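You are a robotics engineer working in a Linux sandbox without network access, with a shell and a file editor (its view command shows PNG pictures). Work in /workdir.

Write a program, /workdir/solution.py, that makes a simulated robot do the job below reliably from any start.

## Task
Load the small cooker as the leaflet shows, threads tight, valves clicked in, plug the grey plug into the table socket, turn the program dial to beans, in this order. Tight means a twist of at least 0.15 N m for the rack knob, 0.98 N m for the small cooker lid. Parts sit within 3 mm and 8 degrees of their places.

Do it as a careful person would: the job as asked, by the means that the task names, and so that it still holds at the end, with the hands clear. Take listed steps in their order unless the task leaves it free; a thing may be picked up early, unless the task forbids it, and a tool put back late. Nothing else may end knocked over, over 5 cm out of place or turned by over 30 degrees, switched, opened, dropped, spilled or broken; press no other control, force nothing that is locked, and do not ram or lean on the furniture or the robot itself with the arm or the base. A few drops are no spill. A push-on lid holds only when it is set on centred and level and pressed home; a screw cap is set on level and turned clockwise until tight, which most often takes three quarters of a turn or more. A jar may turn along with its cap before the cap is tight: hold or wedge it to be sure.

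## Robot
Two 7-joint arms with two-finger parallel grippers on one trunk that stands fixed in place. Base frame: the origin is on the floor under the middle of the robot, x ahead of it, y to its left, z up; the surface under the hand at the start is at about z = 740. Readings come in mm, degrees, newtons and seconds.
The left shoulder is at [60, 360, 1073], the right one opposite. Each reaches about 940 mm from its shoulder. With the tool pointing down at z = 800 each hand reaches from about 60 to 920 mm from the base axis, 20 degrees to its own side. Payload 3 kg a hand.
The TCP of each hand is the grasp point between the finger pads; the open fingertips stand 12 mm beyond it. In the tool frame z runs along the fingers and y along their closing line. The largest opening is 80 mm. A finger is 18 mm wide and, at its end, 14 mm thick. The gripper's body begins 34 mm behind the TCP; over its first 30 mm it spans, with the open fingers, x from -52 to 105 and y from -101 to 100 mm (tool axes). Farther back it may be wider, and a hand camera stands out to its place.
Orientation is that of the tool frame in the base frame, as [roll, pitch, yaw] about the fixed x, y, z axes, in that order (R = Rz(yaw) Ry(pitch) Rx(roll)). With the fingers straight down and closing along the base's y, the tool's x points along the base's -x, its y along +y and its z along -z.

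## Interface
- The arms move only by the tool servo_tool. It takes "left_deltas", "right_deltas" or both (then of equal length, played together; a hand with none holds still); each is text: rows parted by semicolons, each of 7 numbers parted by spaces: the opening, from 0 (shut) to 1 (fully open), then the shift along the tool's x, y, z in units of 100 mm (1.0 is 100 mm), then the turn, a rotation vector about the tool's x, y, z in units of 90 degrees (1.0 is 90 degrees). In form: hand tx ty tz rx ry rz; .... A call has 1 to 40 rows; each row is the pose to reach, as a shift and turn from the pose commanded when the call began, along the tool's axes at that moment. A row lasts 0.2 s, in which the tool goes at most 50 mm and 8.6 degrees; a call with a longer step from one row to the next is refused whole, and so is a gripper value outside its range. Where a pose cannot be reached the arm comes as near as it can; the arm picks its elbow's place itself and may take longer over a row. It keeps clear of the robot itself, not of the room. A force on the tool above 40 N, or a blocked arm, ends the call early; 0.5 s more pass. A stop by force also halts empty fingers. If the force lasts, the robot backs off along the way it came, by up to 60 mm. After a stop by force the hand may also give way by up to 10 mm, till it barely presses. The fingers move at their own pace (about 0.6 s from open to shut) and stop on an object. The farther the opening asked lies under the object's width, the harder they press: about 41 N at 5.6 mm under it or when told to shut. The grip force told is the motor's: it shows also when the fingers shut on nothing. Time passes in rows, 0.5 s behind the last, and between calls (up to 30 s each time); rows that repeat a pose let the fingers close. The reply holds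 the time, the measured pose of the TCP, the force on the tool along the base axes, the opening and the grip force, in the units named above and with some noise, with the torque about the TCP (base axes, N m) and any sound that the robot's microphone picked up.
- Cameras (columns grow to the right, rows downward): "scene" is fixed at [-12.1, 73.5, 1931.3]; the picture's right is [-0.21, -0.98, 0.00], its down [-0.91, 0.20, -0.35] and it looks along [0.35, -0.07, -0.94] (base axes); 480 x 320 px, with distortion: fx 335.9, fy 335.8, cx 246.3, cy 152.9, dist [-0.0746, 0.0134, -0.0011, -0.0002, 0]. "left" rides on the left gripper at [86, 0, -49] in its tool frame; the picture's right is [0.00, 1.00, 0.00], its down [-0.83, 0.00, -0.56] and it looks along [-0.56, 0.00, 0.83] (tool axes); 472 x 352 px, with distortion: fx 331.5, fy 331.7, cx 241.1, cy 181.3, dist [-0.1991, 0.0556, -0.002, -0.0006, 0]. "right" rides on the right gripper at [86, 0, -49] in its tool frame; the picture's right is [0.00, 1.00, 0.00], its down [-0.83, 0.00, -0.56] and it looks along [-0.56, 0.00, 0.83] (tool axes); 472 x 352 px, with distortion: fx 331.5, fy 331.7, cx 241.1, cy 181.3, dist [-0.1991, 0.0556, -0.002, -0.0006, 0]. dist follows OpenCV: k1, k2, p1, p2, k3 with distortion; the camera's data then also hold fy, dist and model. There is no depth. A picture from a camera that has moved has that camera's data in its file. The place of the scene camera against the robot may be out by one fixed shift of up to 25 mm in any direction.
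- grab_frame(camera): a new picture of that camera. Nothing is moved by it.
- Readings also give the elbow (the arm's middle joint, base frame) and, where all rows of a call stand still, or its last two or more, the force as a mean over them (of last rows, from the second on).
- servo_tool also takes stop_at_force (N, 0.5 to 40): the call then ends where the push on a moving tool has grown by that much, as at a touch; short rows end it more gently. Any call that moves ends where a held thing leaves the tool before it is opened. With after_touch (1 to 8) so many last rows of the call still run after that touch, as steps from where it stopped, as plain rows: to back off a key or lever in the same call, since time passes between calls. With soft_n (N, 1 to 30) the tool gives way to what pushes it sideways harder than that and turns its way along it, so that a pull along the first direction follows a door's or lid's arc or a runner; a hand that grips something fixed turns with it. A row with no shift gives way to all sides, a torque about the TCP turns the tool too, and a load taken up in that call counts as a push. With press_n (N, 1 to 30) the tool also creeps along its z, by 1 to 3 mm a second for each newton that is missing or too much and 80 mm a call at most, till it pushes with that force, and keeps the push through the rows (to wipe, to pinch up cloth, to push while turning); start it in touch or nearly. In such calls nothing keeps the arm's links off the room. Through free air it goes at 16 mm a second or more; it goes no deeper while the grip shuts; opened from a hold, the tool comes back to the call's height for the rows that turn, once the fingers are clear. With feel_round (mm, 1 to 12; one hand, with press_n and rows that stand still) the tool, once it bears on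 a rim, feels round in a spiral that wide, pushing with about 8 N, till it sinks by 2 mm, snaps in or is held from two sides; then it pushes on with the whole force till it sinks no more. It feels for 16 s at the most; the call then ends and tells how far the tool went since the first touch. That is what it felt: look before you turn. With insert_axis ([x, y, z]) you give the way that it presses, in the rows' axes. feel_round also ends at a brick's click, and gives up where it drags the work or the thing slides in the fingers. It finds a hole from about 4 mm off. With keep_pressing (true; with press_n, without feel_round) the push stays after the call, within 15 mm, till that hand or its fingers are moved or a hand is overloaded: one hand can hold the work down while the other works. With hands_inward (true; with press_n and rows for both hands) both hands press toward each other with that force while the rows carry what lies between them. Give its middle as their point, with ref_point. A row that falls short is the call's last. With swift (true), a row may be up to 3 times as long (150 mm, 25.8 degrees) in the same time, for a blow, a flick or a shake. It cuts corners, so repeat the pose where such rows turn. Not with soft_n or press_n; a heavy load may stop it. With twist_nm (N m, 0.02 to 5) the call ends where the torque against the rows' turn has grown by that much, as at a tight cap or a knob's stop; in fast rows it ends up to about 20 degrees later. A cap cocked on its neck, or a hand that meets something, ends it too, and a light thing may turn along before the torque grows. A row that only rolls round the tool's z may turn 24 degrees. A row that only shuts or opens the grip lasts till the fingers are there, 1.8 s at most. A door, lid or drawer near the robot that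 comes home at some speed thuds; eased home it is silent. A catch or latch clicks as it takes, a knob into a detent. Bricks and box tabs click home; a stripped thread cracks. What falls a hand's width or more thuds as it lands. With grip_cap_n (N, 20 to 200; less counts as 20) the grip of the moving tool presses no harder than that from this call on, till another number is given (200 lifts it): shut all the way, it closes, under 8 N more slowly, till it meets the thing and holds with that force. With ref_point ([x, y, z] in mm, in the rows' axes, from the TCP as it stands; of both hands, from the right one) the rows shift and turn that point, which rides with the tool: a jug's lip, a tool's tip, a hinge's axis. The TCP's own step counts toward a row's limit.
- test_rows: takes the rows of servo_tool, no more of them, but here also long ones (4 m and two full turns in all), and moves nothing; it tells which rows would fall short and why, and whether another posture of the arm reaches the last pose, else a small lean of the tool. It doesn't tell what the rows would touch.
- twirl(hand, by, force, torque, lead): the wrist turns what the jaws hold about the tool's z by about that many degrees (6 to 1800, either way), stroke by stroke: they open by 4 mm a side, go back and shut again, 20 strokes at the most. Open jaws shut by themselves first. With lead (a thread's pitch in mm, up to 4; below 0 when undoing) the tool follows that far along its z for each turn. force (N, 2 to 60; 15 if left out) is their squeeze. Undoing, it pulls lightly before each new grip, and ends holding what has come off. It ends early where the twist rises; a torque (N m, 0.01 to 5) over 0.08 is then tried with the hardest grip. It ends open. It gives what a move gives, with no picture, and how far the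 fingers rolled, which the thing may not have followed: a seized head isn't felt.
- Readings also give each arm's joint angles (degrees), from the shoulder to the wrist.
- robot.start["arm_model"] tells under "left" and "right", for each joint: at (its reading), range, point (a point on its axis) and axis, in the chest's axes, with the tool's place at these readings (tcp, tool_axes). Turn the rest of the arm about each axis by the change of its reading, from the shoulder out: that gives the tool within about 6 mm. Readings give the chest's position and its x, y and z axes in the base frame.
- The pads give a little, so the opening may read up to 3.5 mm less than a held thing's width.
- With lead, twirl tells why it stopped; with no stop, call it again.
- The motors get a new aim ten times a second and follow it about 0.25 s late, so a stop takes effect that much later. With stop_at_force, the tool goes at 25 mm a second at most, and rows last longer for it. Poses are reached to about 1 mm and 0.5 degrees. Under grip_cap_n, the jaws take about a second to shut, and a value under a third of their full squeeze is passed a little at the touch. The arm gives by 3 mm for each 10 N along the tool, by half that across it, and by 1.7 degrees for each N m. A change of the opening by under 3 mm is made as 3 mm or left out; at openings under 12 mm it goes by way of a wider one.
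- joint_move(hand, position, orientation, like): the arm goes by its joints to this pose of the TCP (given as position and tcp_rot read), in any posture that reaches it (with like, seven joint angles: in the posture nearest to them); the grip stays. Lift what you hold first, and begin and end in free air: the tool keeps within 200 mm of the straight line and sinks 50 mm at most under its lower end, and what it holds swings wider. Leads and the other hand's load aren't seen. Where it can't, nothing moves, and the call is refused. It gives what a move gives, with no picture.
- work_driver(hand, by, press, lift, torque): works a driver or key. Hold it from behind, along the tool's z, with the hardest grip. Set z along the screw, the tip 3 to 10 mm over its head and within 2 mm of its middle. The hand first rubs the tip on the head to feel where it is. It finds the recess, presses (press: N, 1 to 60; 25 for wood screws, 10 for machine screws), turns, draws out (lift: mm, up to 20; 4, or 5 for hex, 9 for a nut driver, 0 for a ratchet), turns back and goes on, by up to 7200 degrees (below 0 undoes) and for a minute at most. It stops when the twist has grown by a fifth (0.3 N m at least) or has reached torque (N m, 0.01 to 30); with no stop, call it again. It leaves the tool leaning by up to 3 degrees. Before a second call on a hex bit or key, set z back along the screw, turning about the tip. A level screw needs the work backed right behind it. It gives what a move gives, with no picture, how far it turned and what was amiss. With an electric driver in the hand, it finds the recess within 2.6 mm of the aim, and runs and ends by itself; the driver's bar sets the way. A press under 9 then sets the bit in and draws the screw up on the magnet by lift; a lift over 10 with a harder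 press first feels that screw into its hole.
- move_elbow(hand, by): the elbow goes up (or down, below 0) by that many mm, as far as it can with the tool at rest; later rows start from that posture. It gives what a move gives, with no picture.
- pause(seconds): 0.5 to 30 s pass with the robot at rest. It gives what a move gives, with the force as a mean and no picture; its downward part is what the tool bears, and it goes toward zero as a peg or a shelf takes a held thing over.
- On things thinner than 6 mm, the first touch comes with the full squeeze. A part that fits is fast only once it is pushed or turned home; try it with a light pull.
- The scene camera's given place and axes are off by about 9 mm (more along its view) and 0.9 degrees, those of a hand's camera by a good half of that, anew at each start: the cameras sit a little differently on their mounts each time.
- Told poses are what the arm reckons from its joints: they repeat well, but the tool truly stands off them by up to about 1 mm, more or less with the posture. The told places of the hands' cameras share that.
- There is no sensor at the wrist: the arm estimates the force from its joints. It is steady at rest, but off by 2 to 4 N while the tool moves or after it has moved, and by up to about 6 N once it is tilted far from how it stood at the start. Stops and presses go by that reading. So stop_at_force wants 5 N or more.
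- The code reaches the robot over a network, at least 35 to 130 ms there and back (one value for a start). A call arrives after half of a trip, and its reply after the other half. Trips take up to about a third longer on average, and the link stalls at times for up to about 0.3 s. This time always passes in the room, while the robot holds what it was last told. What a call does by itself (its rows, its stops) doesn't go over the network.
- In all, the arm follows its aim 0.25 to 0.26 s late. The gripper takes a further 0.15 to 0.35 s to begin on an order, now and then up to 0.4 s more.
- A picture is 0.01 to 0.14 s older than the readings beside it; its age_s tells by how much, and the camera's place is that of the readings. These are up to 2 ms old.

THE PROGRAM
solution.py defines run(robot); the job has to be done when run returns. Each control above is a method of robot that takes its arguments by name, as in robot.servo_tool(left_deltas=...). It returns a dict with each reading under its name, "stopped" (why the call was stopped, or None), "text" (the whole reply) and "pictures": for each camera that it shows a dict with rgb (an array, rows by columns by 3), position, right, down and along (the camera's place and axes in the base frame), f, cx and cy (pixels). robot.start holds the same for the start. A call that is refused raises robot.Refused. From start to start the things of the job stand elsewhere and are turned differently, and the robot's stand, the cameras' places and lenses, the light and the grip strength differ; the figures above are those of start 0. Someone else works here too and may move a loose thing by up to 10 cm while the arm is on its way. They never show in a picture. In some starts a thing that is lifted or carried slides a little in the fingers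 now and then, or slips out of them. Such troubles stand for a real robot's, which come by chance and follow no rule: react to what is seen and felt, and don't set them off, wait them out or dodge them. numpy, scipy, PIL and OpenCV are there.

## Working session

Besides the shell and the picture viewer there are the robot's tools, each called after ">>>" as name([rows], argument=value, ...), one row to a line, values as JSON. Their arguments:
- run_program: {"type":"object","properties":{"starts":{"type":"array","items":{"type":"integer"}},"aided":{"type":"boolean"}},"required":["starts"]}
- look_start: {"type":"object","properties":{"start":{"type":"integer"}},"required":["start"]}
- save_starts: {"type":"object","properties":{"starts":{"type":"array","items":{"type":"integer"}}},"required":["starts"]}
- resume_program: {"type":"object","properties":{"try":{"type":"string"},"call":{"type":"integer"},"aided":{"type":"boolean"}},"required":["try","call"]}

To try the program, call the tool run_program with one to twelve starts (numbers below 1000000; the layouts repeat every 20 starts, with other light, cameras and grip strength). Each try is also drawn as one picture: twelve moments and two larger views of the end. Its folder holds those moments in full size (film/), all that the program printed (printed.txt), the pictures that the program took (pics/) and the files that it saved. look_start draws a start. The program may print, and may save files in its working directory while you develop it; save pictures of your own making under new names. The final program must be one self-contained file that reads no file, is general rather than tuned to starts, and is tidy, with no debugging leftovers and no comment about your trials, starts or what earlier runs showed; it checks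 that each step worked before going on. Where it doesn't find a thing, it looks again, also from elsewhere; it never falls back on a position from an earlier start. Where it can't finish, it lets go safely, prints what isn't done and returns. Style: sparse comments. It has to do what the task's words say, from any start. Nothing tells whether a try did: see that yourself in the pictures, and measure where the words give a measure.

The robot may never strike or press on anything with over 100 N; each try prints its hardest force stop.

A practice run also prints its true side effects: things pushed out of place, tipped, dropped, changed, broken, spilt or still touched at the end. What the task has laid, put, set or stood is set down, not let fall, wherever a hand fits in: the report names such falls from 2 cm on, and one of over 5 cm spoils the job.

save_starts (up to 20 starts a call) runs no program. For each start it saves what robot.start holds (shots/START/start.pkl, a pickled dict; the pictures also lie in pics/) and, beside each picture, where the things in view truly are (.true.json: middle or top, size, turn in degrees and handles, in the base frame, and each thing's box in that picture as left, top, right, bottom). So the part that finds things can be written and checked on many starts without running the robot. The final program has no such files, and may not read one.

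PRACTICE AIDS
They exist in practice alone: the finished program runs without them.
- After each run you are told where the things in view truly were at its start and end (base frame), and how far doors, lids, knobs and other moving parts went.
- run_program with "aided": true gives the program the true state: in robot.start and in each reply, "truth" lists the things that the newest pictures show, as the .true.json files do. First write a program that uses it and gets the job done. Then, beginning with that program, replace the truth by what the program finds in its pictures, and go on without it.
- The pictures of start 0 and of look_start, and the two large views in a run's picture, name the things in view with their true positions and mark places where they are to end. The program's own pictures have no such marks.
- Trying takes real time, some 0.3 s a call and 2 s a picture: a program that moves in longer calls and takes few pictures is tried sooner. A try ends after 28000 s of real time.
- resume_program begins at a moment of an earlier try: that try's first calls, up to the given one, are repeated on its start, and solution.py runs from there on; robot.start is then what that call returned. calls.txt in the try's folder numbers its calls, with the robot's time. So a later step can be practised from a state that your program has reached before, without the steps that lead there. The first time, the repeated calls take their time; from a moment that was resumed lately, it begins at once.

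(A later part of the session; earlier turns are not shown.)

```bash
cd /workdir && cat src/c_models.py src/c_picture.py
```

```text
CLOSE, FAR = 1, -1
COLOURS = ('any', 'red', 'blue', 'yellow', 'wood', 'white', 'grey', 'dark', 'plain')


class Model:
    """What a thing looks like: points on its edges, each between two faces, and points on its coloured faces."""

    def __init__(self, *pieces):
        (self.points, self.tangents, self.left, self.right, self.sharp, self.sight,
         self.spots, self.normals, self.colours) = (np.concatenate(column) for column in zip(*pieces))
        self.middle = (self.points.min(0) + self.points.max(0)) / 2
        self.size = norm(self.points - self.middle).max()

    def seen_from(self, eye):
        """Which edge points lie on the outline or on a plain crease, and which spots face the eye."""
        view = unit(eye - self.points)
        a, b = (view * self.left).sum(1), (view * self.right).sum(1)
        edges = ((a * b < 0) | self.sharp & (np.minimum(a, b) > .15)) & (np.abs((view * self.tangents).sum(1)) < .88)
        return edges & (self.sight * (300 - norm(eye - self.middle)) >= 0), (unit(eye - self.spots) * self.normals).sum(1) > .3


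def loft(loops, colour='any', pitch=3.0, frame=np.eye(4), sharp=55, caps=(0, 1), sight=0):
    """The skin over closed loops that run anticlockwise, from the bottom up. An end without a cap has no edge;
    sight is CLOSE or FAR for a piece that looks so from there alone."""
    loops = list(carry(frame, np.array(loops, float)))
    middles = [np.tile(loop.mean(0), (len(loop), 1)) for loop in (loops[0], loops[-1])]
    a = np.array(middles[:1] * caps[0] + loops + middles[1:] * caps[1])
    b = np.roll(a, -1, 1)
    normals = unit(np.cross(b[1:] - a[:-1], a[1:] - b[:-1]))
    start, end, left, right = (np.vstack([p.reshape(-1, 3), q.reshape(-1, 3)]) for p, q in [
        (a[1:-1], a[:-1]), (b[1:-1], a[1:]), (normals[:-1], np.roll(normals, 1, 1)), (normals[1:], normals)])
    bend = (left * right).sum(1)
    counts = np.floor(norm(end - start) / pitch + np.arange(len(start)) * .618 % 1).astype(int) * (bend < .9999)
    i = np.repeat(np.arange(len(start)), counts)
    along = (np.concatenate([np.arange(n) for n in counts]) + .5) / counts[i]
    points = start[i] + (end - start)[i] * along[:, None]

    area = np.cumsum(norm(np.cross(b[1:] - a[:-1], a[1:] - b[:-1])).ravel() / 2)
    k = np.arange(.5, area[-1] / (2.5 * pitch) ** 2 * (colour != 'any'))
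    j = np.searchsorted(area, k * (2.5 * pitch) ** 2)
    u, v = (.15 + .7 * (k * f % 1)[:, None] for f in (.755, .57))
    low, high = (p.reshape(-1, 3)[j] * (1 - u) + q.reshape(-1, 3)[j] * u for p, q in [(a[:-1], b[:-1]), (a[1:], b[1:])])
    return (points, unit(end - start)[i], left[i], right[i], bend[i] < np.cos(np.radians(sharp)),
            np.full(len(i), sight), low * (1 - v) + high * v, normals.reshape(-1, 3)[j], np.full(len(j), COLOURS.index(colour)))


def lathe(profile, *style, **options):
    a = np.linspace(0, 2 * np.pi, int(24 + max(r for r, _ in profile) / 2), endpoint=False)
    return loft([np.c_[r * np.cos(a), r * np.sin(a), z + 0 * a] for r, z in profile], *style, **options)


def oblong(x, y, z, radius=0.0):
    """A level loop round a rectangle, with its corners rounded."""
    corners = [(x[1] - radius, y[1] - radius), (x[0] + radius, y[1] - radius),
               (x[0] + radius, y[0] + radius), (x[1] - radius, y[0] + radius)]
    return [(cx + radius * np.cos(a), cy + radius * np.sin(a), z) for i, (cx, cy) in enumerate(corners)
            for a in np.radians(90 * i + np.linspace(0, 90, 4 if radius else 1))]


def brick(x, y, z, *style, radius=0.0, **options):
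    """A box with all its edges rounded."""
    steps = [(1 - np.sin(a), 1 - np.cos(a)) for a in np.radians([0, 45, 90])] if radius else [(0, 0)]
    levels = [(radius * d, z[0] + radius * h) for d, h in steps] + [(radius * d, z[1] - radius * h) for d, h in steps[::-1]]
    return loft([oblong((x[0] + d, x[1] - d), (y[0] + d, y[1] - d), h, radius and radius - d + .01) for d, h in levels],
                *style, **options)


def patch(x, y, *style, **options):
    return loft([oblong(x, y, -.1), oblong(x, y, 0)], *style, **options)


def disc(radius, *style, **options):
    return lathe([(radius, -.1), (radius, 0)], *style, **options)


def holder(frame, x, y, depth):
    inner = both(x - 2), both(y - 2)
    return loft([oblong(both(x), both(y), -depth), oblong(both(x), both(y), 0), oblong(*inner, 0), oblong(*inner, -1)],
                'dark', 3, frame, caps=(1, 0))


def pan(colour, filling):
    return Model(lathe([(79.4, 5), (81.9, 42), (80.1, 42), (79.1, 30)], colour, 5, caps=OPEN),
                 lathe([(13.6, 28), (13.6, 41), (12.6, 42), (6.4, 42), (6.4, 41)], colour, 2.5, caps=OPEN, sharp=40),
                 lathe([(70, 26), (25, 26)], filling, 8, caps=OPEN))


def cap(colour, radius, height):
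    return Model(lathe([(radius - .5, 0), (radius, .5), (radius, height - 2.6), (radius - .8, height - .8),
                        (radius - 2.6, height)], colour, 2))


OPEN = (0, 0)
FACING = turn(y=-90) @ turn(z=-90)
MODELS = {
    'cooker': Model(
        lathe([(114.4, 160), (114.4, 184.8), (97.1, 184.8), (94, 177)], 'dark', 6, caps=OPEN),
        *[brick((116, 138.4), both(26.2), (167.2, 177.3), 'dark', 4, frame=turn(z=a), radius=2) for a in (65, -115)],
        patch(both(50.4), (43, 156), 'plain', 5, shift(-119.2) @ FACING),
        holder(SPOON_HOLDER, 4.8, 29, 47.4), holder(CUP_HOLDER, 23.2, 13.8, 22.7)),
    'dial': Model(brick(both(4.7), both(17.5), (8, 22), 'dark', 2, frame=FACING, radius=1.5),
                  patch(both(1.8), (1.9, 16.1), 'white', .8, FACING @ shift(z=22.2))),
    'leaflet': Model(patch(both(213), (0, 332), 'plain', 10, LEAFLET @ FACING),
                     patch(both(229), (143, 157), 'any', 10, shift(-96) @ FACING)),
    'socket': Model(
        patch(both(42), (5.8, 88), 'white', 4, FACING), disc(25.6, 'any', 4, FACING @ shift(0, 46.4)),
        brick((10.7, 53.3), both(45.5), (3, 93), 'white', 5, radius=2),
        *[patch((x - 1.4, x + 1.4), (46.7, 54.1), 'any', 1, FACING, sight=CLOSE) for x in both(6.2)],
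        disc(2.4, 'any', 1, FACING @ shift(0, 38.4), sight=CLOSE)),
    'block': Model(brick(both(18), both(18), (0, 15.5), 'wood', 2.5), disc(3.9, 'any', 2, shift(z=15.5))),
    'pot': Model(lathe([(99, 138.4), (100.1, 138.9), (100.1, 139.6), (91, 139.6), (91, 134)], 'plain', 6, caps=OPEN),
                 lathe([(93.4, 15), (93.4, 125)], 'any', 8, caps=OPEN)),
    'rack': Model(
        lathe([(69.4, 15.2), (70.4, 15.2), (70.4, 15.5), (61.6, 15.5), (61.6, 15.2), (62.6, 15.2)], 'plain', 5, caps=OPEN),
        *[brick((14, 58), both(4.2), (15.2, 15.5), 'plain', 4, frame=turn(z=a)) for a in (0, 120, 240)],
        lathe([(5.8, 25), (5.8, 96.8), (3.1, 96.8)], 'any', 3, caps=OPEN), lathe([(3.1, 99), (3.1, 110)], 'any', 1.5)),
    'bean pan': pan('blue', 'dark'),
    'rice pan': pan('yellow', 'any'),
    'knob': cap('red', 15.3, 22),
    'lid': Model(
        lathe([(111.4, 0), (114.4, 0), (114.8, 24), (110.8, 31), (100, 40), (60, 46)], 'dark', 6),
        lathe([(11.3, -10), (11.3, 0), (3.5, 0), (3.5, -1)], 'plain', 1.2, FLOAT_SEAT, caps=OPEN),
        lathe([(4, -11), (4, 0)], 'any', 1.2, STEAM_PIN),
        lathe([(9.2, -38), (9.2, 38)], 'any', 5, LID_HANDLE @ turn(y=90), caps=OPEN)),
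    'steam valve': cap('grey', 13.5, 24),
    'float valve': Model(lathe([(2.2, 0), (2.9, .7), (2.9, 9.9)], 'plain', 1.2, caps=(1, 0)),
                         lathe([(6.5, 10.9), (6.5, 22.9), (5.8, 23.6)], 'red', 1.5)),
    'drip cup': Model(loft([oblong(both(x), both(y), z, radius) for x, y, z, radius in [
        (19.8, 11.8, 0, 1.8), (19.8, 11.3, 42.9, 1.8), (19.3, 10.9, 42.9, 1), (19.3, 10.9, 41, 1)]],
        'plain', 2.5, caps=(1, 0))),
    'spoon': Model(loft([oblong(both(x), both(y), z, 1.5) for x, y, z in [
        (2, 13.2, 0), (2, 19.8, 3.5), (2, 25.4, 11), (2, 25.4, 54), (6.7, 8.8, 73.5), (6.7, 8.8, 168.6)]], 'white', 3)),
    'plug': Model(
        brick((-27.4, 0), both(13.4), (0, 24.2), 'plain', 2, radius=3.4, sight=CLOSE),
        patch((-26.8, -.6), both(13), 'any', 2, shift(z=23), sight=FAR),
        *[brick((2, 15.9), (y - .75, y + .75), (12.4, 21.2), 'any', 2.5) for y in both(6.4)],
        lathe([(2.3, 2), (2.3, 19.8)], 'any', 2, shift(z=4.1) @ turn(y=90), sight=CLOSE),
        lathe([(6, 28), (4.5, 39)], 'plain', 2, shift(z=12) @ turn(y=-90), caps=OPEN)),
}


def ramp(values, zero, one):
    return np.clip((values - zero) / (one - zero), 0, 1)


def nudge(x):
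    return shift(*x[:3]) @ turn(*x[3:])


class Camera:
    """A hand's camera and how far it sits from where it is told to be."""

    def __init__(self):
        self.error, self.offset = np.zeros(6), np.eye(4)


class Picture:
    def __init__(self, shot, camera, tool, gap):
        self.camera, self.tool, self.gap = camera, tool, gap
        self.told = shift(*shot['position'])
        self.told[:3, :3] = Rotation.from_matrix(np.array([shot['right'], shot['down'], shot['along']]).T).as_matrix()
        self.focus, self.centre = vec(shot['f'], shot.get('fy', shot['f'])), vec(shot['cx'], shot['cy'])
        self.distortion = shot.get('dist', np.zeros(5))
        self.rgb = shot['rgb'].astype(np.float32)
        self.image = cv2.GaussianBlur(np.sqrt(self.rgb * 255), (0, 0), .6)
        self.size = vec(*self.rgb.shape[1::-1])
        self.grains = {}
        self.paints = self.classify()
        self.fingers = [(tool @ turn(z=a) @ shift(y=gap / 2), box) for a in (0, 180)
                        for box in (Box(both(14), (-4, 19), (-10, 17)), Box(both(16), (-2, 32), (-40, -4)))]

    def classify(self):
        """How well each pixel suits each of COLOURS and, last, the table's green."""
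        smooth = cv2.GaussianBlur(self.rgb, (0, 0), .7)
        r, g, b = np.log(smooth + 12).transpose(2, 0, 1)
        light, green, warm = smooth.mean(2), g - (r + b) / 2, r - b
        even = ramp(np.abs(warm), .4, .27)
        plain = even * ramp(np.abs(green), .14, .07)
        return np.dstack([0 * r, ramp(green, -.07, -.17) * ramp(warm, .25, .45), ramp(warm, -.25, -.4),
                          ramp(warm, .33, .48) * ramp(green, .05, .12),
                          ramp(warm, .25, .38) * ramp(np.abs(green - .04), .16, .1), plain * ramp(light, 60, 110),
                          plain * ramp(light, 18, 32) * ramp(light, 215, 175), plain * ramp(light, 200, 140), plain,
                          even * ramp(green, .07, .13)])

    def grain(self, blur):
        """The direction of the edges round each pixel, as a doubled angle whose length tells how plain they are."""
        blur = round(max(blur, .7) * 2) / 2
        if blur not in self.grains:
            gx, gy = (cv2.Sobel(self.image, -1, dx, 1 - dx) / 8 for dx in (1, 0))
            xx, yy, xy = ((a * b).sum(2) for a, b in [(gx, gx), (gy, gy), (gx, gy)])
            tensor = np.dstack([xx - yy, 2 * xy, xx + yy]) / np.sqrt(1 + (xx + yy) / 100)[..., None]
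            tensor = cv2.GaussianBlur(tensor, (0, 0), blur)
            self.grains[blur] = tensor[..., :2] / (tensor[..., 2:] + 12 / max(1, blur))
        return self.grains[blur]

    @property
    def pose(self):
        return self.told @ self.camera.offset

    @property
    def eye(self):
        return place_of(self.pose)

    def scale(self, place):
        """Pixels per mm at the place."""
        return self.focus[0] / norm(place - self.eye)

    def project(self, points):
        """The pixels of the points, and which of them lie in the picture."""
        local = carry(inverse(self.pose), points)
        depth = np.maximum(local[..., 2], 1)
        x, y = local[..., 0] / depth, local[..., 1] / depth
        k1, k2, p1, p2, k3 = self.distortion
        square = x * x + y * y
        r = np.minimum(square, 1.4)
        scale = 1 + r * (k1 + r * (k2 + r * k3)) + 2 * (p1 * y + p2 * x)
        pixels = np.stack([x * scale + p2 * r, y * scale + p1 * r], -1) * self.focus + self.centre
        return pixels, (depth > 10) & (square < 1.4) & ((pixels > 2) & (pixels < self.size - 3)).all(-1)

    def read(self, layers, pixels):
        columns, rows = np.clip(np.rint(pixels), 0, self.size - 1).astype(int).T
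        return layers[rows.T, columns.T]

    def shows(self, points, world):
        eye = self.eye
        return self.project(points)[1] & ~hidden(self.fingers, points, eye) & ~world.hides(points, eye)

    def facing(self, name, T):
        """The indices of the model's edge points and spots that the thing at T turns to the camera."""
        model, eye = MODELS[name], carry(inverse(T), self.eye)
        edges, spots = map(np.flatnonzero, model.seen_from(eye))
        free = ~World({name: np.eye(4)}).hides(np.vstack([model.points[edges], model.spots[spots]]), eye)
        return edges[free[:len(edges)]], spots[free[len(edges):]]

    def features(self, name, T, world):
        """Those of them that the picture shows, and what share of the edge points that is."""
        model = MODELS[name]
        if not self.project(carry(T, model.points[::7]))[1].any():
            return [], [], 0
        edges, spots = self.facing(name, T)
        shown = self.shows(carry(T, np.vstack([model.points[edges], model.spots[spots]])), world.without(name))
        return edges[shown[:len(edges)]], spots[shown[len(edges):]], shown[:len(edges)].sum() / max(1, len(edges))

    def across(self, points, tangents):
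        pixels, inside = self.project(points)
        along = unit(self.project(points + tangents * .1)[0] - pixels)
        return pixels, along[..., ::-1] * vec(1, -1), inside

    def rate(self, name, edges, spots, poses, blur):
        """How well the edges and the colours of the picture agree with the thing at each of the poses."""
        model, R, t = MODELS[name], poses[:, :3, :3].transpose(0, 2, 1), poses[:, None, :3, 3]
        pixels, n, inside = self.across(model.points[edges] @ R + t, model.tangents[edges] @ R)
        grain = self.read(self.grain(blur), pixels)
        match = grain[..., 0] * (n[..., 0] ** 2 - n[..., 1] ** 2) + grain[..., 1] * 2 * n[..., 0] * n[..., 1]
        pixels, shown = self.project(model.spots[spots] @ R + t)
        paint = self.read(self.paints, pixels)[:, np.arange(len(spots)), model.colours[spots]]
        paint = ((paint * shown).sum(1) + .25) / (shown.sum(1) + .5)
        return (match * inside).sum(1) / (.8 * inside.sum(1) + .2 * len(edges) + 3) * paint

    def find_edges(self, points, tangents, reach):
        """The edge nearest to each point within reach pixels: its pixel, its normal and a weight."""
        pixels, n, _ = self.across(points, tangents)
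        steps = np.arange(-reach - 1, reach + 1.01, .5)
        spread = pixels[:, None] + steps[:, None] * n[:, None]
        side = (n[:, ::-1] * vec(1, -1))[:, None]
        left, middle, right = (cv2.remap(self.image, (spread + k * side).astype(np.float32), None, cv2.INTER_CUBIC,
                                         borderMode=cv2.BORDER_REPLICATE) for k in (-1, 0, 1))
        profile = (left + middle + right) / 3
        slope = norm(profile[:, 2:] - profile[:, :-2])
        before, here, after = slope[:, :-2], slope[:, 1:-1], slope[:, 2:]
        merit = np.sqrt(here) * np.exp(-.5 * (steps[2:-2] / reach) ** 2) * ((here >= after) & (here > before))
        i = np.arange(len(points)), merit.argmax(1)
        offset = steps[2:-2][i[1]] + .25 * (before - after)[i] / np.minimum((before + after - 2 * here)[i], -1e-6)
        return pixels + offset[:, None] * n, n, (merit[i] > 0) * ramp(here[i], 2.5, 12)


class Unknown:
    """A pose to be fitted, free to shift and turn in the given frame by about the given amounts."""

    def __init__(self, name, pose, freedom, frame=None):
        self.name, self.first, self.freedom = name, pose, vec(*freedom)
        self.frame = shift(*place_of(pose)) if frame is None else frame
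        self.change = np.zeros(6)

    @property
    def pose(self):
        return self.frame @ nudge(self.change) @ inverse(self.frame) @ self.first


def leverage(frame, points, pulls):
    R = frame[:3, :3]
    return np.hstack([pulls @ R, np.radians(np.cross(points - frame[:3, 3], pulls) @ R)])


def adjust(sightings, world, reaches, cameras=(), seeming=None):
    """Fits the unknowns of the (picture, unknown) pairs, and the errors of the cameras, to the pictures' edges.

    seeming tells where the thing seems to be in each picture while the cameras' errors are still unknown.
    """
    unknowns = list({id(unknown): unknown for _, unknown in sightings}.values())
    if not unknowns:
        return
    owners = unknowns + list(cameras)
    scale = np.concatenate([u.freedom for u in unknowns] + [vec(5, 5, 7, .5, .5, .5) for _ in cameras])
    values = [u.change for u in unknowns] + [camera.error for camera in cameras]
    for reach in reaches:
        found = []
        for picture, unknown in sightings:
            model, T = MODELS[unknown.name], seeming[picture] if seeming else unknown.pose
            edges = picture.features(unknown.name, T, world)[0]
            if len(edges) > 5:
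                found.append((picture, unknown, model.points[edges], *picture.find_edges(
                    carry(T, model.points[edges]), model.tangents[edges] @ T[:3, :3].T, reach)))
        for _ in range(3):
            normal, side = np.eye(len(scale)), -np.concatenate(values) / np.where(scale, scale, 1)
            for picture, unknown, local, targets, n, weights in found:
                points = carry(unknown.pose, local)
                pixels = picture.project(points + np.eye(4, 3, -1)[:, None] * .1)[0]
                pulls = ((pixels[1:] - pixels[0]) * n).sum(-1).T * 10
                miss = ((targets - pixels[0]) * n).sum(1)
                J = np.zeros((len(points), len(owners), 6))
                J[:, owners.index(unknown)] = leverage(unknown.frame, points, pulls)
                if picture.camera in cameras:
                    J[:, owners.index(picture.camera)] = -leverage(picture.pose, points, pulls)
                J = J.reshape(len(points), -1) * scale
                weights = weights * min(2, 100 / len(points)) / (1 + (miss / (6 if seeming else max(.4, reach / 4))) ** 2)
                normal += J.T @ (J * weights[:, None])
                side += J.T @ (miss * weights)
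            for value, step in zip(values, (np.linalg.solve(normal, side) * scale).reshape(-1, 6)):
                value += step
            for camera in cameras:
                camera.offset = nudge(camera.error)
```

```bash
cd /workdir && cat src/c_sight.py src/d_plan.py
```

```text
class Habit:
    """How to look for a thing on the table: a ring on which its colour shows, the steps in place and heading
    that a search takes, and the ways it may rest."""

    def __init__(self, colour, radius, height, pitch, headings=(0,), rests=(np.eye(4),), spins=()):
        self.colour, self.ring = COLOURS.index(colour), ring(radius, height, 12 if radius else 1)
        self.pitch, self.headings, self.rests, self.spins = pitch, headings, rests, spins


def ring(radius, height, count):
    a = np.linspace(0, 2 * np.pi, count, endpoint=False)
    return np.c_[radius * np.cos(a), radius * np.sin(a), height + 0 * a]


def on_side(height, middle):
    return shift(z=height) @ turn(y=-90) @ shift(z=-middle)


HABITS = {
    'cooker': Habit('dark', 106, 185, 9, spins=range(0, 360, 5)),
    'leaflet': Habit('plain', 20, 200, 10, (-8, 0, 8), [shift(70)]),
    'pot': Habit('plain', 95, 140, 8),
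    'lid': Habit('dark', 95, 40, 8, spins=range(0, 360, 5)),
    'bean pan': Habit('blue', 80, 38, 7),
    'rice pan': Habit('yellow', 80, 38, 7),
    'rack': Habit('plain', 66, 15, 6, spins=range(0, 120, 6)),
    'socket': Habit('white', 0, 47, 6, (-20, 0, 20)),
    'spoon': Habit('white', 12, 7, 7, range(0, 360, 9), [on_side(6.7, 32)]),
    'block': Habit('wood', 10, 15, 4, range(0, 90, 18)),
    'plug': Habit('plain', 6, 16, 4, range(0, 360, 20), [shift(14)]),
    'knob': Habit('red', 6, 14, 4),
    'drip cup': Habit('plain', 5, 26, 4, range(0, 180, 18)),
    'steam valve': Habit('grey', 6, 14, 4),
    'float valve': Habit('red', 0, 7, 3, range(0, 360, 24), [on_side(6.5, 17)]),
}
FLAT, AFLOAT = (8, 8, 0, 0, 0, 10), (8, 8, 8, 0, 0, 10)
SURE = .3


def table_grid(pitch, near=None):
    low, high = (vec(100, -900), vec(1200, 900)) if near is None else (near[:2] - 135, near[:2] + 135)
    x, y = np.meshgrid(*(np.arange(a, b, pitch) for a, b in zip(low, high)))
    return np.dstack([x, y, np.full(x.shape, TABLE)])


def table_outline(pictures):
    """The straight edges round the green top, as rows of an outward normal and an offset."""
    grid, green = table_grid(8), 0
    for picture in pictures:
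        pixels, inside = picture.project(grid)
        green = np.maximum(green, picture.read(picture.paints[..., -1], pixels) * inside)
    green = cv2.morphologyEx((green > .6).astype(np.uint8), cv2.MORPH_OPEN, np.ones((5, 5)))
    count, labels = cv2.connectedComponents(green)
    if count < 2:
        raise Failed('the table was not found')
    return ConvexHull(grid[labels == np.bincount(labels[green > 0]).argmax()][:, :2]).equations


def distinct(rated, count, apart):
    """The best rated poses that lie apart from each other."""
    chosen = []
    for rate, T in sorted(rated, key=lambda pair: -pair[0]):
        if len(chosen) < count and all(norm(place_of(T) - place_of(other)) > apart for _, other in chosen):
            chosen.append((rate, T))
    return chosen


def scan(picture, name, places, world):
    """Rated poses at which the thing may rest on the table, by one picture."""
    habit = HABITS[name]
    pixels, inside = picture.project(places[:, None] + habit.ring)
    paint = picture.read(cv2.dilate(picture.paints[..., habit.colour], np.ones((3, 3))), pixels)
    places = places[(inside.mean(1) > .5) & ((paint * inside).sum(1) > .65 * inside.sum(1))]
    pixels, inside = picture.project(places[:, None] + ring(MODELS[name].size + 15, 0, 12))
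    places = places[(picture.read(picture.paints[..., -1], pixels) * inside).sum(1) > 1.5]
    middles = places + habit.ring.mean(0)
    behind = middles + (middles - picture.eye) * habit.ring[0, 2] / (picture.eye[2] - middles[:, 2:])
    places = places[~world.hides(behind, picture.eye)]
    tiles, rated = np.floor(places[:, :2] / 110) @ vec(1, 100), []
    for tile, heading, rest in itertools.product(set(tiles), habit.headings, habit.rests):
        poses = np.tile(turn(z=heading) @ rest, ((tiles == tile).sum(), 1, 1))
        poses[:, :3, 3] += places[tiles == tile]
        typical = poses.mean(0)
        edges, spots = picture.facing(name, typical)
        rates = picture.rate(name, edges[::len(edges) // 70 + 1], spots[::len(spots) // 20 + 1], poses,
                             habit.pitch * picture.scale(place_of(typical)) / 2.2)
        rated += [(rates[i], poses[i]) for i in np.argsort(-rates)[:3] if rates[i] > .05]
    return rated


def agreement(pictures, name, T, world, blur=0.0):
    """How well the pictures agree with the thing standing at T, blurred by so many mm; None if none shows it."""
    total = weights = 0
    for picture in pictures:
        edges, spots, share = picture.features(name, T, world)
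        if share > .2:
            scale = picture.scale(place_of(T))
            total += share ** 2 * scale * picture.rate(name, edges, spots, T[None], blur * scale)[0]
            weights += share ** 2 * scale
    return total / weights if weights else None


def fitted(pictures, name, T, world, reaches, freedom=FLAT, frame=None):
    unknown = Unknown(name, T, freedom, frame)
    adjust([(picture, unknown) for picture in pictures if picture.features(name, T, world)[2] > .2], world, reaches)
    return unknown.pose


def respun(pictures, name, T, world):
    """T turned to the heading that the pictures agree with best."""
    return max([T] + [T @ turn(z=a) for a in HABITS[name].spins if a],
               key=lambda other: agreement(pictures, name, other, world, 4) or 0)


def inland(outline, places):
    return -(places[..., :2] @ outline[:, :2].T + outline[:, 2]).max(-1)


def locate(pictures, name, world, outline, near=None, freedom=FLAT):
    """The rate and pose of the best match for the thing on the table."""
    world, habit = world.without(name), HABITS[name]
    places = table_grid(habit.pitch, near)
    places = places[inland(outline, places) > -10]
    rated = [pair for picture in pictures for pair in distinct(scan(picture, name, places, world), 3, 10)]
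    rated = [(agreement(pictures, name, T, world, habit.pitch) or 0, T) for _, T in distinct(rated, 12, 6)]
    best = 0, None
    for _, T in distinct(rated, 2 if habit.spins else 4, 10):
        T = fitted(pictures, name, T, world, (8, 4), freedom)
        if habit.spins:
            T = respun(pictures, name, T, world)
        T = fitted(pictures, name, T, world, (4, 2), freedom)
        rate = agreement(pictures, name, T, world) or 0
        if rate > best[0] and world.room_at([T], part_points(name), floor=1000)[0] > (-40 if name == 'leaflet' else -5):
            best = rate, T
    return best


def snapped(picture, name, T, world, span, freedom=FLAT):
    """The pose within span of T at which the thing fits the picture best."""
    edges, spots, _ = picture.features(name, T, world)
    steps = [np.linspace(-span, span, 9) if free else [0] for free in freedom[:3]]
    poses = np.array([shift(*step) @ T for step in itertools.product(*steps)])
    blur = span / 8 * picture.scale(place_of(T))
    best = poses[picture.rate(name, edges, spots[::len(spots) // 30 + 1], poses, blur).argmax()]
    return fitted([picture], name, best, world, (2 + 2 * blur, 3, 2), freedom)


def calibrate(pictures, cooker):
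    """Finds the cameras' errors from several views of the cooker; returns its pose."""
    empty, cameras = World(), list({picture.camera for picture in pictures})
    for span in (30, 14, 8):
        seeming = {picture: snapped(picture, 'cooker', cooker, empty, span, AFLOAT) for picture in pictures
                   if picture.features('cooker', cooker, empty)[2] > .4}
        unknown = Unknown('cooker', put_at(cooker, vec(*cooker[:2, 3], TABLE)), (20, 20, 0, 0, 0, 10))
        sightings = [(picture, unknown) for picture in seeming]
        adjust(sightings, empty, (2,), cameras, seeming)
        adjust(sightings, empty, (4, 2), cameras)
        cooker = respun(pictures, 'cooker', unknown.pose, empty)
    return cooker


class Grip:
    """A way to hold a part: the tool's pose in the part's frame, the opening before it and the width held."""

    def __init__(self, tool, opening, width, cost=0.0):
        self.tool, self.opening, self.width, self.cost = tool, opening, width, cost


def upright(height, opening, width, pitches=(0,), yaws=(0,)):
    return [Grip(shift(z=height + max(0, abs(pitch) - 35) * .3) @ pointing(yaw, pitch), opening, width, abs(pitch) / 10)
            for yaw in yaws for pitch in pitches]


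def lying(length, opening, width):
    """Grips on a part that lies with its x up, leaning so that they also serve once it stands."""
    return [Grip(shift(9.3, 0, length) @ pointing(yaw, pitch), opening, width, cost)
            for yaw, pitch, cost in [(180, 55, 0), (180, 65, 2), (0, -62, 0), (0, -70, 2)]]


LEANS = (0, 15, -15, 28, -30, -45, -55)
GRIPS = {
    'pot': [Grip(shift(0, 92, 127) @ pointing(yaw), 40, 3) for yaw in (0, 180)],
    'rack': upright(105, 50, 10.6, yaws=range(0, 120, 20)),
    'bean pan': upright(45.5, 55, 24.6),
    'rice pan': upright(45.5, 55, 24.6),
    'knob': upright(17, 50, 28, LEANS),
    'lid': [Grip(LID_HANDLE @ shift(z=3) @ pointing(yaw), 55, 17.6) for yaw in (0, 180)],
    'steam valve': upright(18, 48, 25, LEANS),
    'float valve': lying(22, 32, 13),
    'drip cup': upright(40, 58, 38, (0, 20, -20, 30, -30, 40, -40), (90, -90)),
    'spoon': lying(105, 36, 16),
    'plug': [Grip(shift(-16, 0, 18) @ pointing(yaw, pitch), 48, 26, cost)
             for yaw, pitch, cost in [(180, -35, 0), (0, 25, 3)]],
}
ROUND = [turn(z=a) for a in range(0, 360, 15)]
SYMMETRY = {'lid': [turn()], 'plug': [turn()], 'drip cup': [turn(), turn(z=180)], 'spoon': [turn(), turn(z=180)],
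            'rack': [turn(), turn(z=120), turn(z=240)]}


def spins(name, T):
    """The poses in which the part looks as it does in T; one that lies keeps its x up."""
    return [T @ S for S in SYMMETRY.get(name, ROUND)] if lean_of(T) < 45 else [T]


def backed(T, distance):
    return T @ shift(z=-distance)


def raised(T, height):
    return shift(z=height) @ T


def crowding(room):
    return (np.maximum(0, 14 - room) / 5) ** 2 + 1000 * (room < 1)


class Plan:
    """The arm and grip for moving a part, with the tool's poses where it takes and leaves it."""

    def __init__(self, cost, arm, grip, take, leave):
        self.cost, self.arm, self.grip, self.take, self.leave = cost, arm, grip, take, leave

    def path(self):
        height = max(self.take[2, 3], self.leave[2, 3]) + 70
        return [backed(self.take, 70), self.take, raised(self.take, height - self.take[2, 3]),
                raised(self.leave, height - self.leave[2, 3]), self.leave]


def tool_costs(world, arm, name, poses, gap, way):
    """What it costs to bring the tool to each of the poses from way(pose)."""
    points = hand_points(gap)
    room = np.minimum(world.room_at(poses, points, [name], floor=15),
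                      world.room_at([way(T, 30) for T in poses], points, [name]))
    across = np.array([T[1, 3] for T in poses]) * (-1 if arm.side == 'left' else 1)
    cost = crowding(room) + np.maximum(0, across) / 40
    free = np.flatnonzero(cost < 1000)
    if len(free):
        paths = np.array([[way(poses[i], 70), poses[i]] for i in free])
        cost[free] += arm.chain.best_postures(paths, world)[1]
    return cost


def make_plan(world, arms, name, goals, grips):
    """The cheapest way to bring a part from where it is to one of the goals, or None."""
    starts = spins(name, world[name])
    plans = []
    for arm, grip in itertools.product(arms, grips):
        takes, leaves = ([T @ grip.tool for T in poses] for poses in (starts, goals))
        cost = tool_costs(world, arm, name, takes, grip.opening, backed)[:, None]
        if cost.min() < 1000:
            cost = cost + tool_costs(world, arm, name, leaves, grip.width + 10, raised) + grip.cost
            cost += np.array([[norm(rotvec_of(inverse(A) @ B)) for B in leaves] for A in takes]) / 90
            for i, j in zip(*np.unravel_index(np.argsort(cost, None)[:4], cost.shape)):
                plans.append(Plan(cost[i, j], arm, grip, takes[i], leaves[j]))
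    plans = sorted((plan for plan in plans if plan.cost < 1000), key=lambda plan: plan.cost)[:16]
    for arm in arms:
        own = [plan for plan in plans if plan.arm is arm]
        if own:
            strain = arm.chain.best_postures(padded([stations(plan.path()) for plan in own]), world)[1]
            for plan, extra in zip(own, strain):
                plan.cost += min(extra, 40)
    return min(plans, key=lambda plan: plan.cost, default=None)


def loose_grips(name):
    """Grips that only have to move a part across the table."""
    if name in ('float valve', 'spoon'):
        middle, opening, width = {'float valve': (17, 32, 13), 'spoon': (92, 36, 16)}[name]
        flat = shift(-7, 0, middle) @ turn(y=90)
        grips = [Grip(flat @ shift(z=14.5 + abs(pitch) / 18) @ turn(z=yaw) @ shift(-4 * np.sign(pitch)) @ pointing(0, pitch),
                      opening, width, abs(pitch) / 15) for yaw in (0, 180) for pitch in (0, 25, -20, -35)]
        if name == 'float valve':
            grips += [Grip(flat @ shift(5, 0, 14.5 + abs(pitch) / 18) @ turn(z=yaw) @ shift(-4 * np.sign(pitch))
                           @ pointing(0, pitch), 42, 22.5, 6) for yaw in (90, -90) for pitch in (0, 25, -20, -35)]
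        return grips
    if name == 'drip cup':
        pitches = (0, 25, -25, -45)
        return upright(34, 58, 38, pitches, (90, -90)) + upright(34, 42, 23, pitches, (0, 180))
    return GRIPS[name]


def free_spots(world, name):
    """Poses for the part on open stretches of the table before the cooker, the roomiest first."""
    cooker = place_of(world['cooker'])
    places = [vec(x, cooker[1] + y, TABLE) for x in np.arange(340, cooker[0] + 21, 40) for y in range(-330, 331, 30)]
    column = np.array([[0, 0, z] for z in (10, 60, 120, 180)], float)
    room = world.room(np.array(places)[:, None] + column, [name], floor=1000, far=150)
    order = np.argsort(-room + [abs(place[0] - 440) / 8 + abs(abs(place[1]) - 200) / 8 for place in places])
    lie = {'float valve': shift(z=7) @ turn(y=-90) @ shift(z=-12), 'spoon': shift(z=7) @ turn(y=-90) @ shift(z=-85)}
    yaws = {'float valve': (0, 90, -90, 180), 'spoon': (0, -45, 45), 'drip cup': (0, 90)}.get(name, (0,))
    least = 110 if name == 'spoon' else 70
    return [shift(*places[i]) @ turn(z=yaw) @ lie.get(name, np.eye(4)) for i in order if room[i] > least for yaw in yaws]


def way_out(world, arm):
    """Rows that lift the load, first sliding it aside if something hangs over it."""
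    start, points = arm.pose, arm.points()
    ways = [[start, backed(start, 60)], [start, raised(start, 60)]]
    for distance, heading in itertools.product((10, 20, 35), range(0, 360, 30)):
        aside = shift(*carry(turn(z=heading), vec(distance, 0, 2))) @ start
        ways.append([aside, raised(aside, 60)])
    begun = min(2, world.room_at([start], points, floor=1000)[0] - 2.5)

    def worth(way):
        slide, rise = (world.room_at(between(A, B, 8, 8), points, floor=1000).min() for A, B in zip([start] + way, way))
        return min(rise, 9) - norm(place_of(way[0]) - place_of(start)) / 8 - 100 * (slide < begun)

    first, second = ways[0] if worth(ways[0]) >= 9 else max(ways, key=worth)
    return between(start, first, 8, 8) + [first] + between(first, second, 15, 8) + [second]
```

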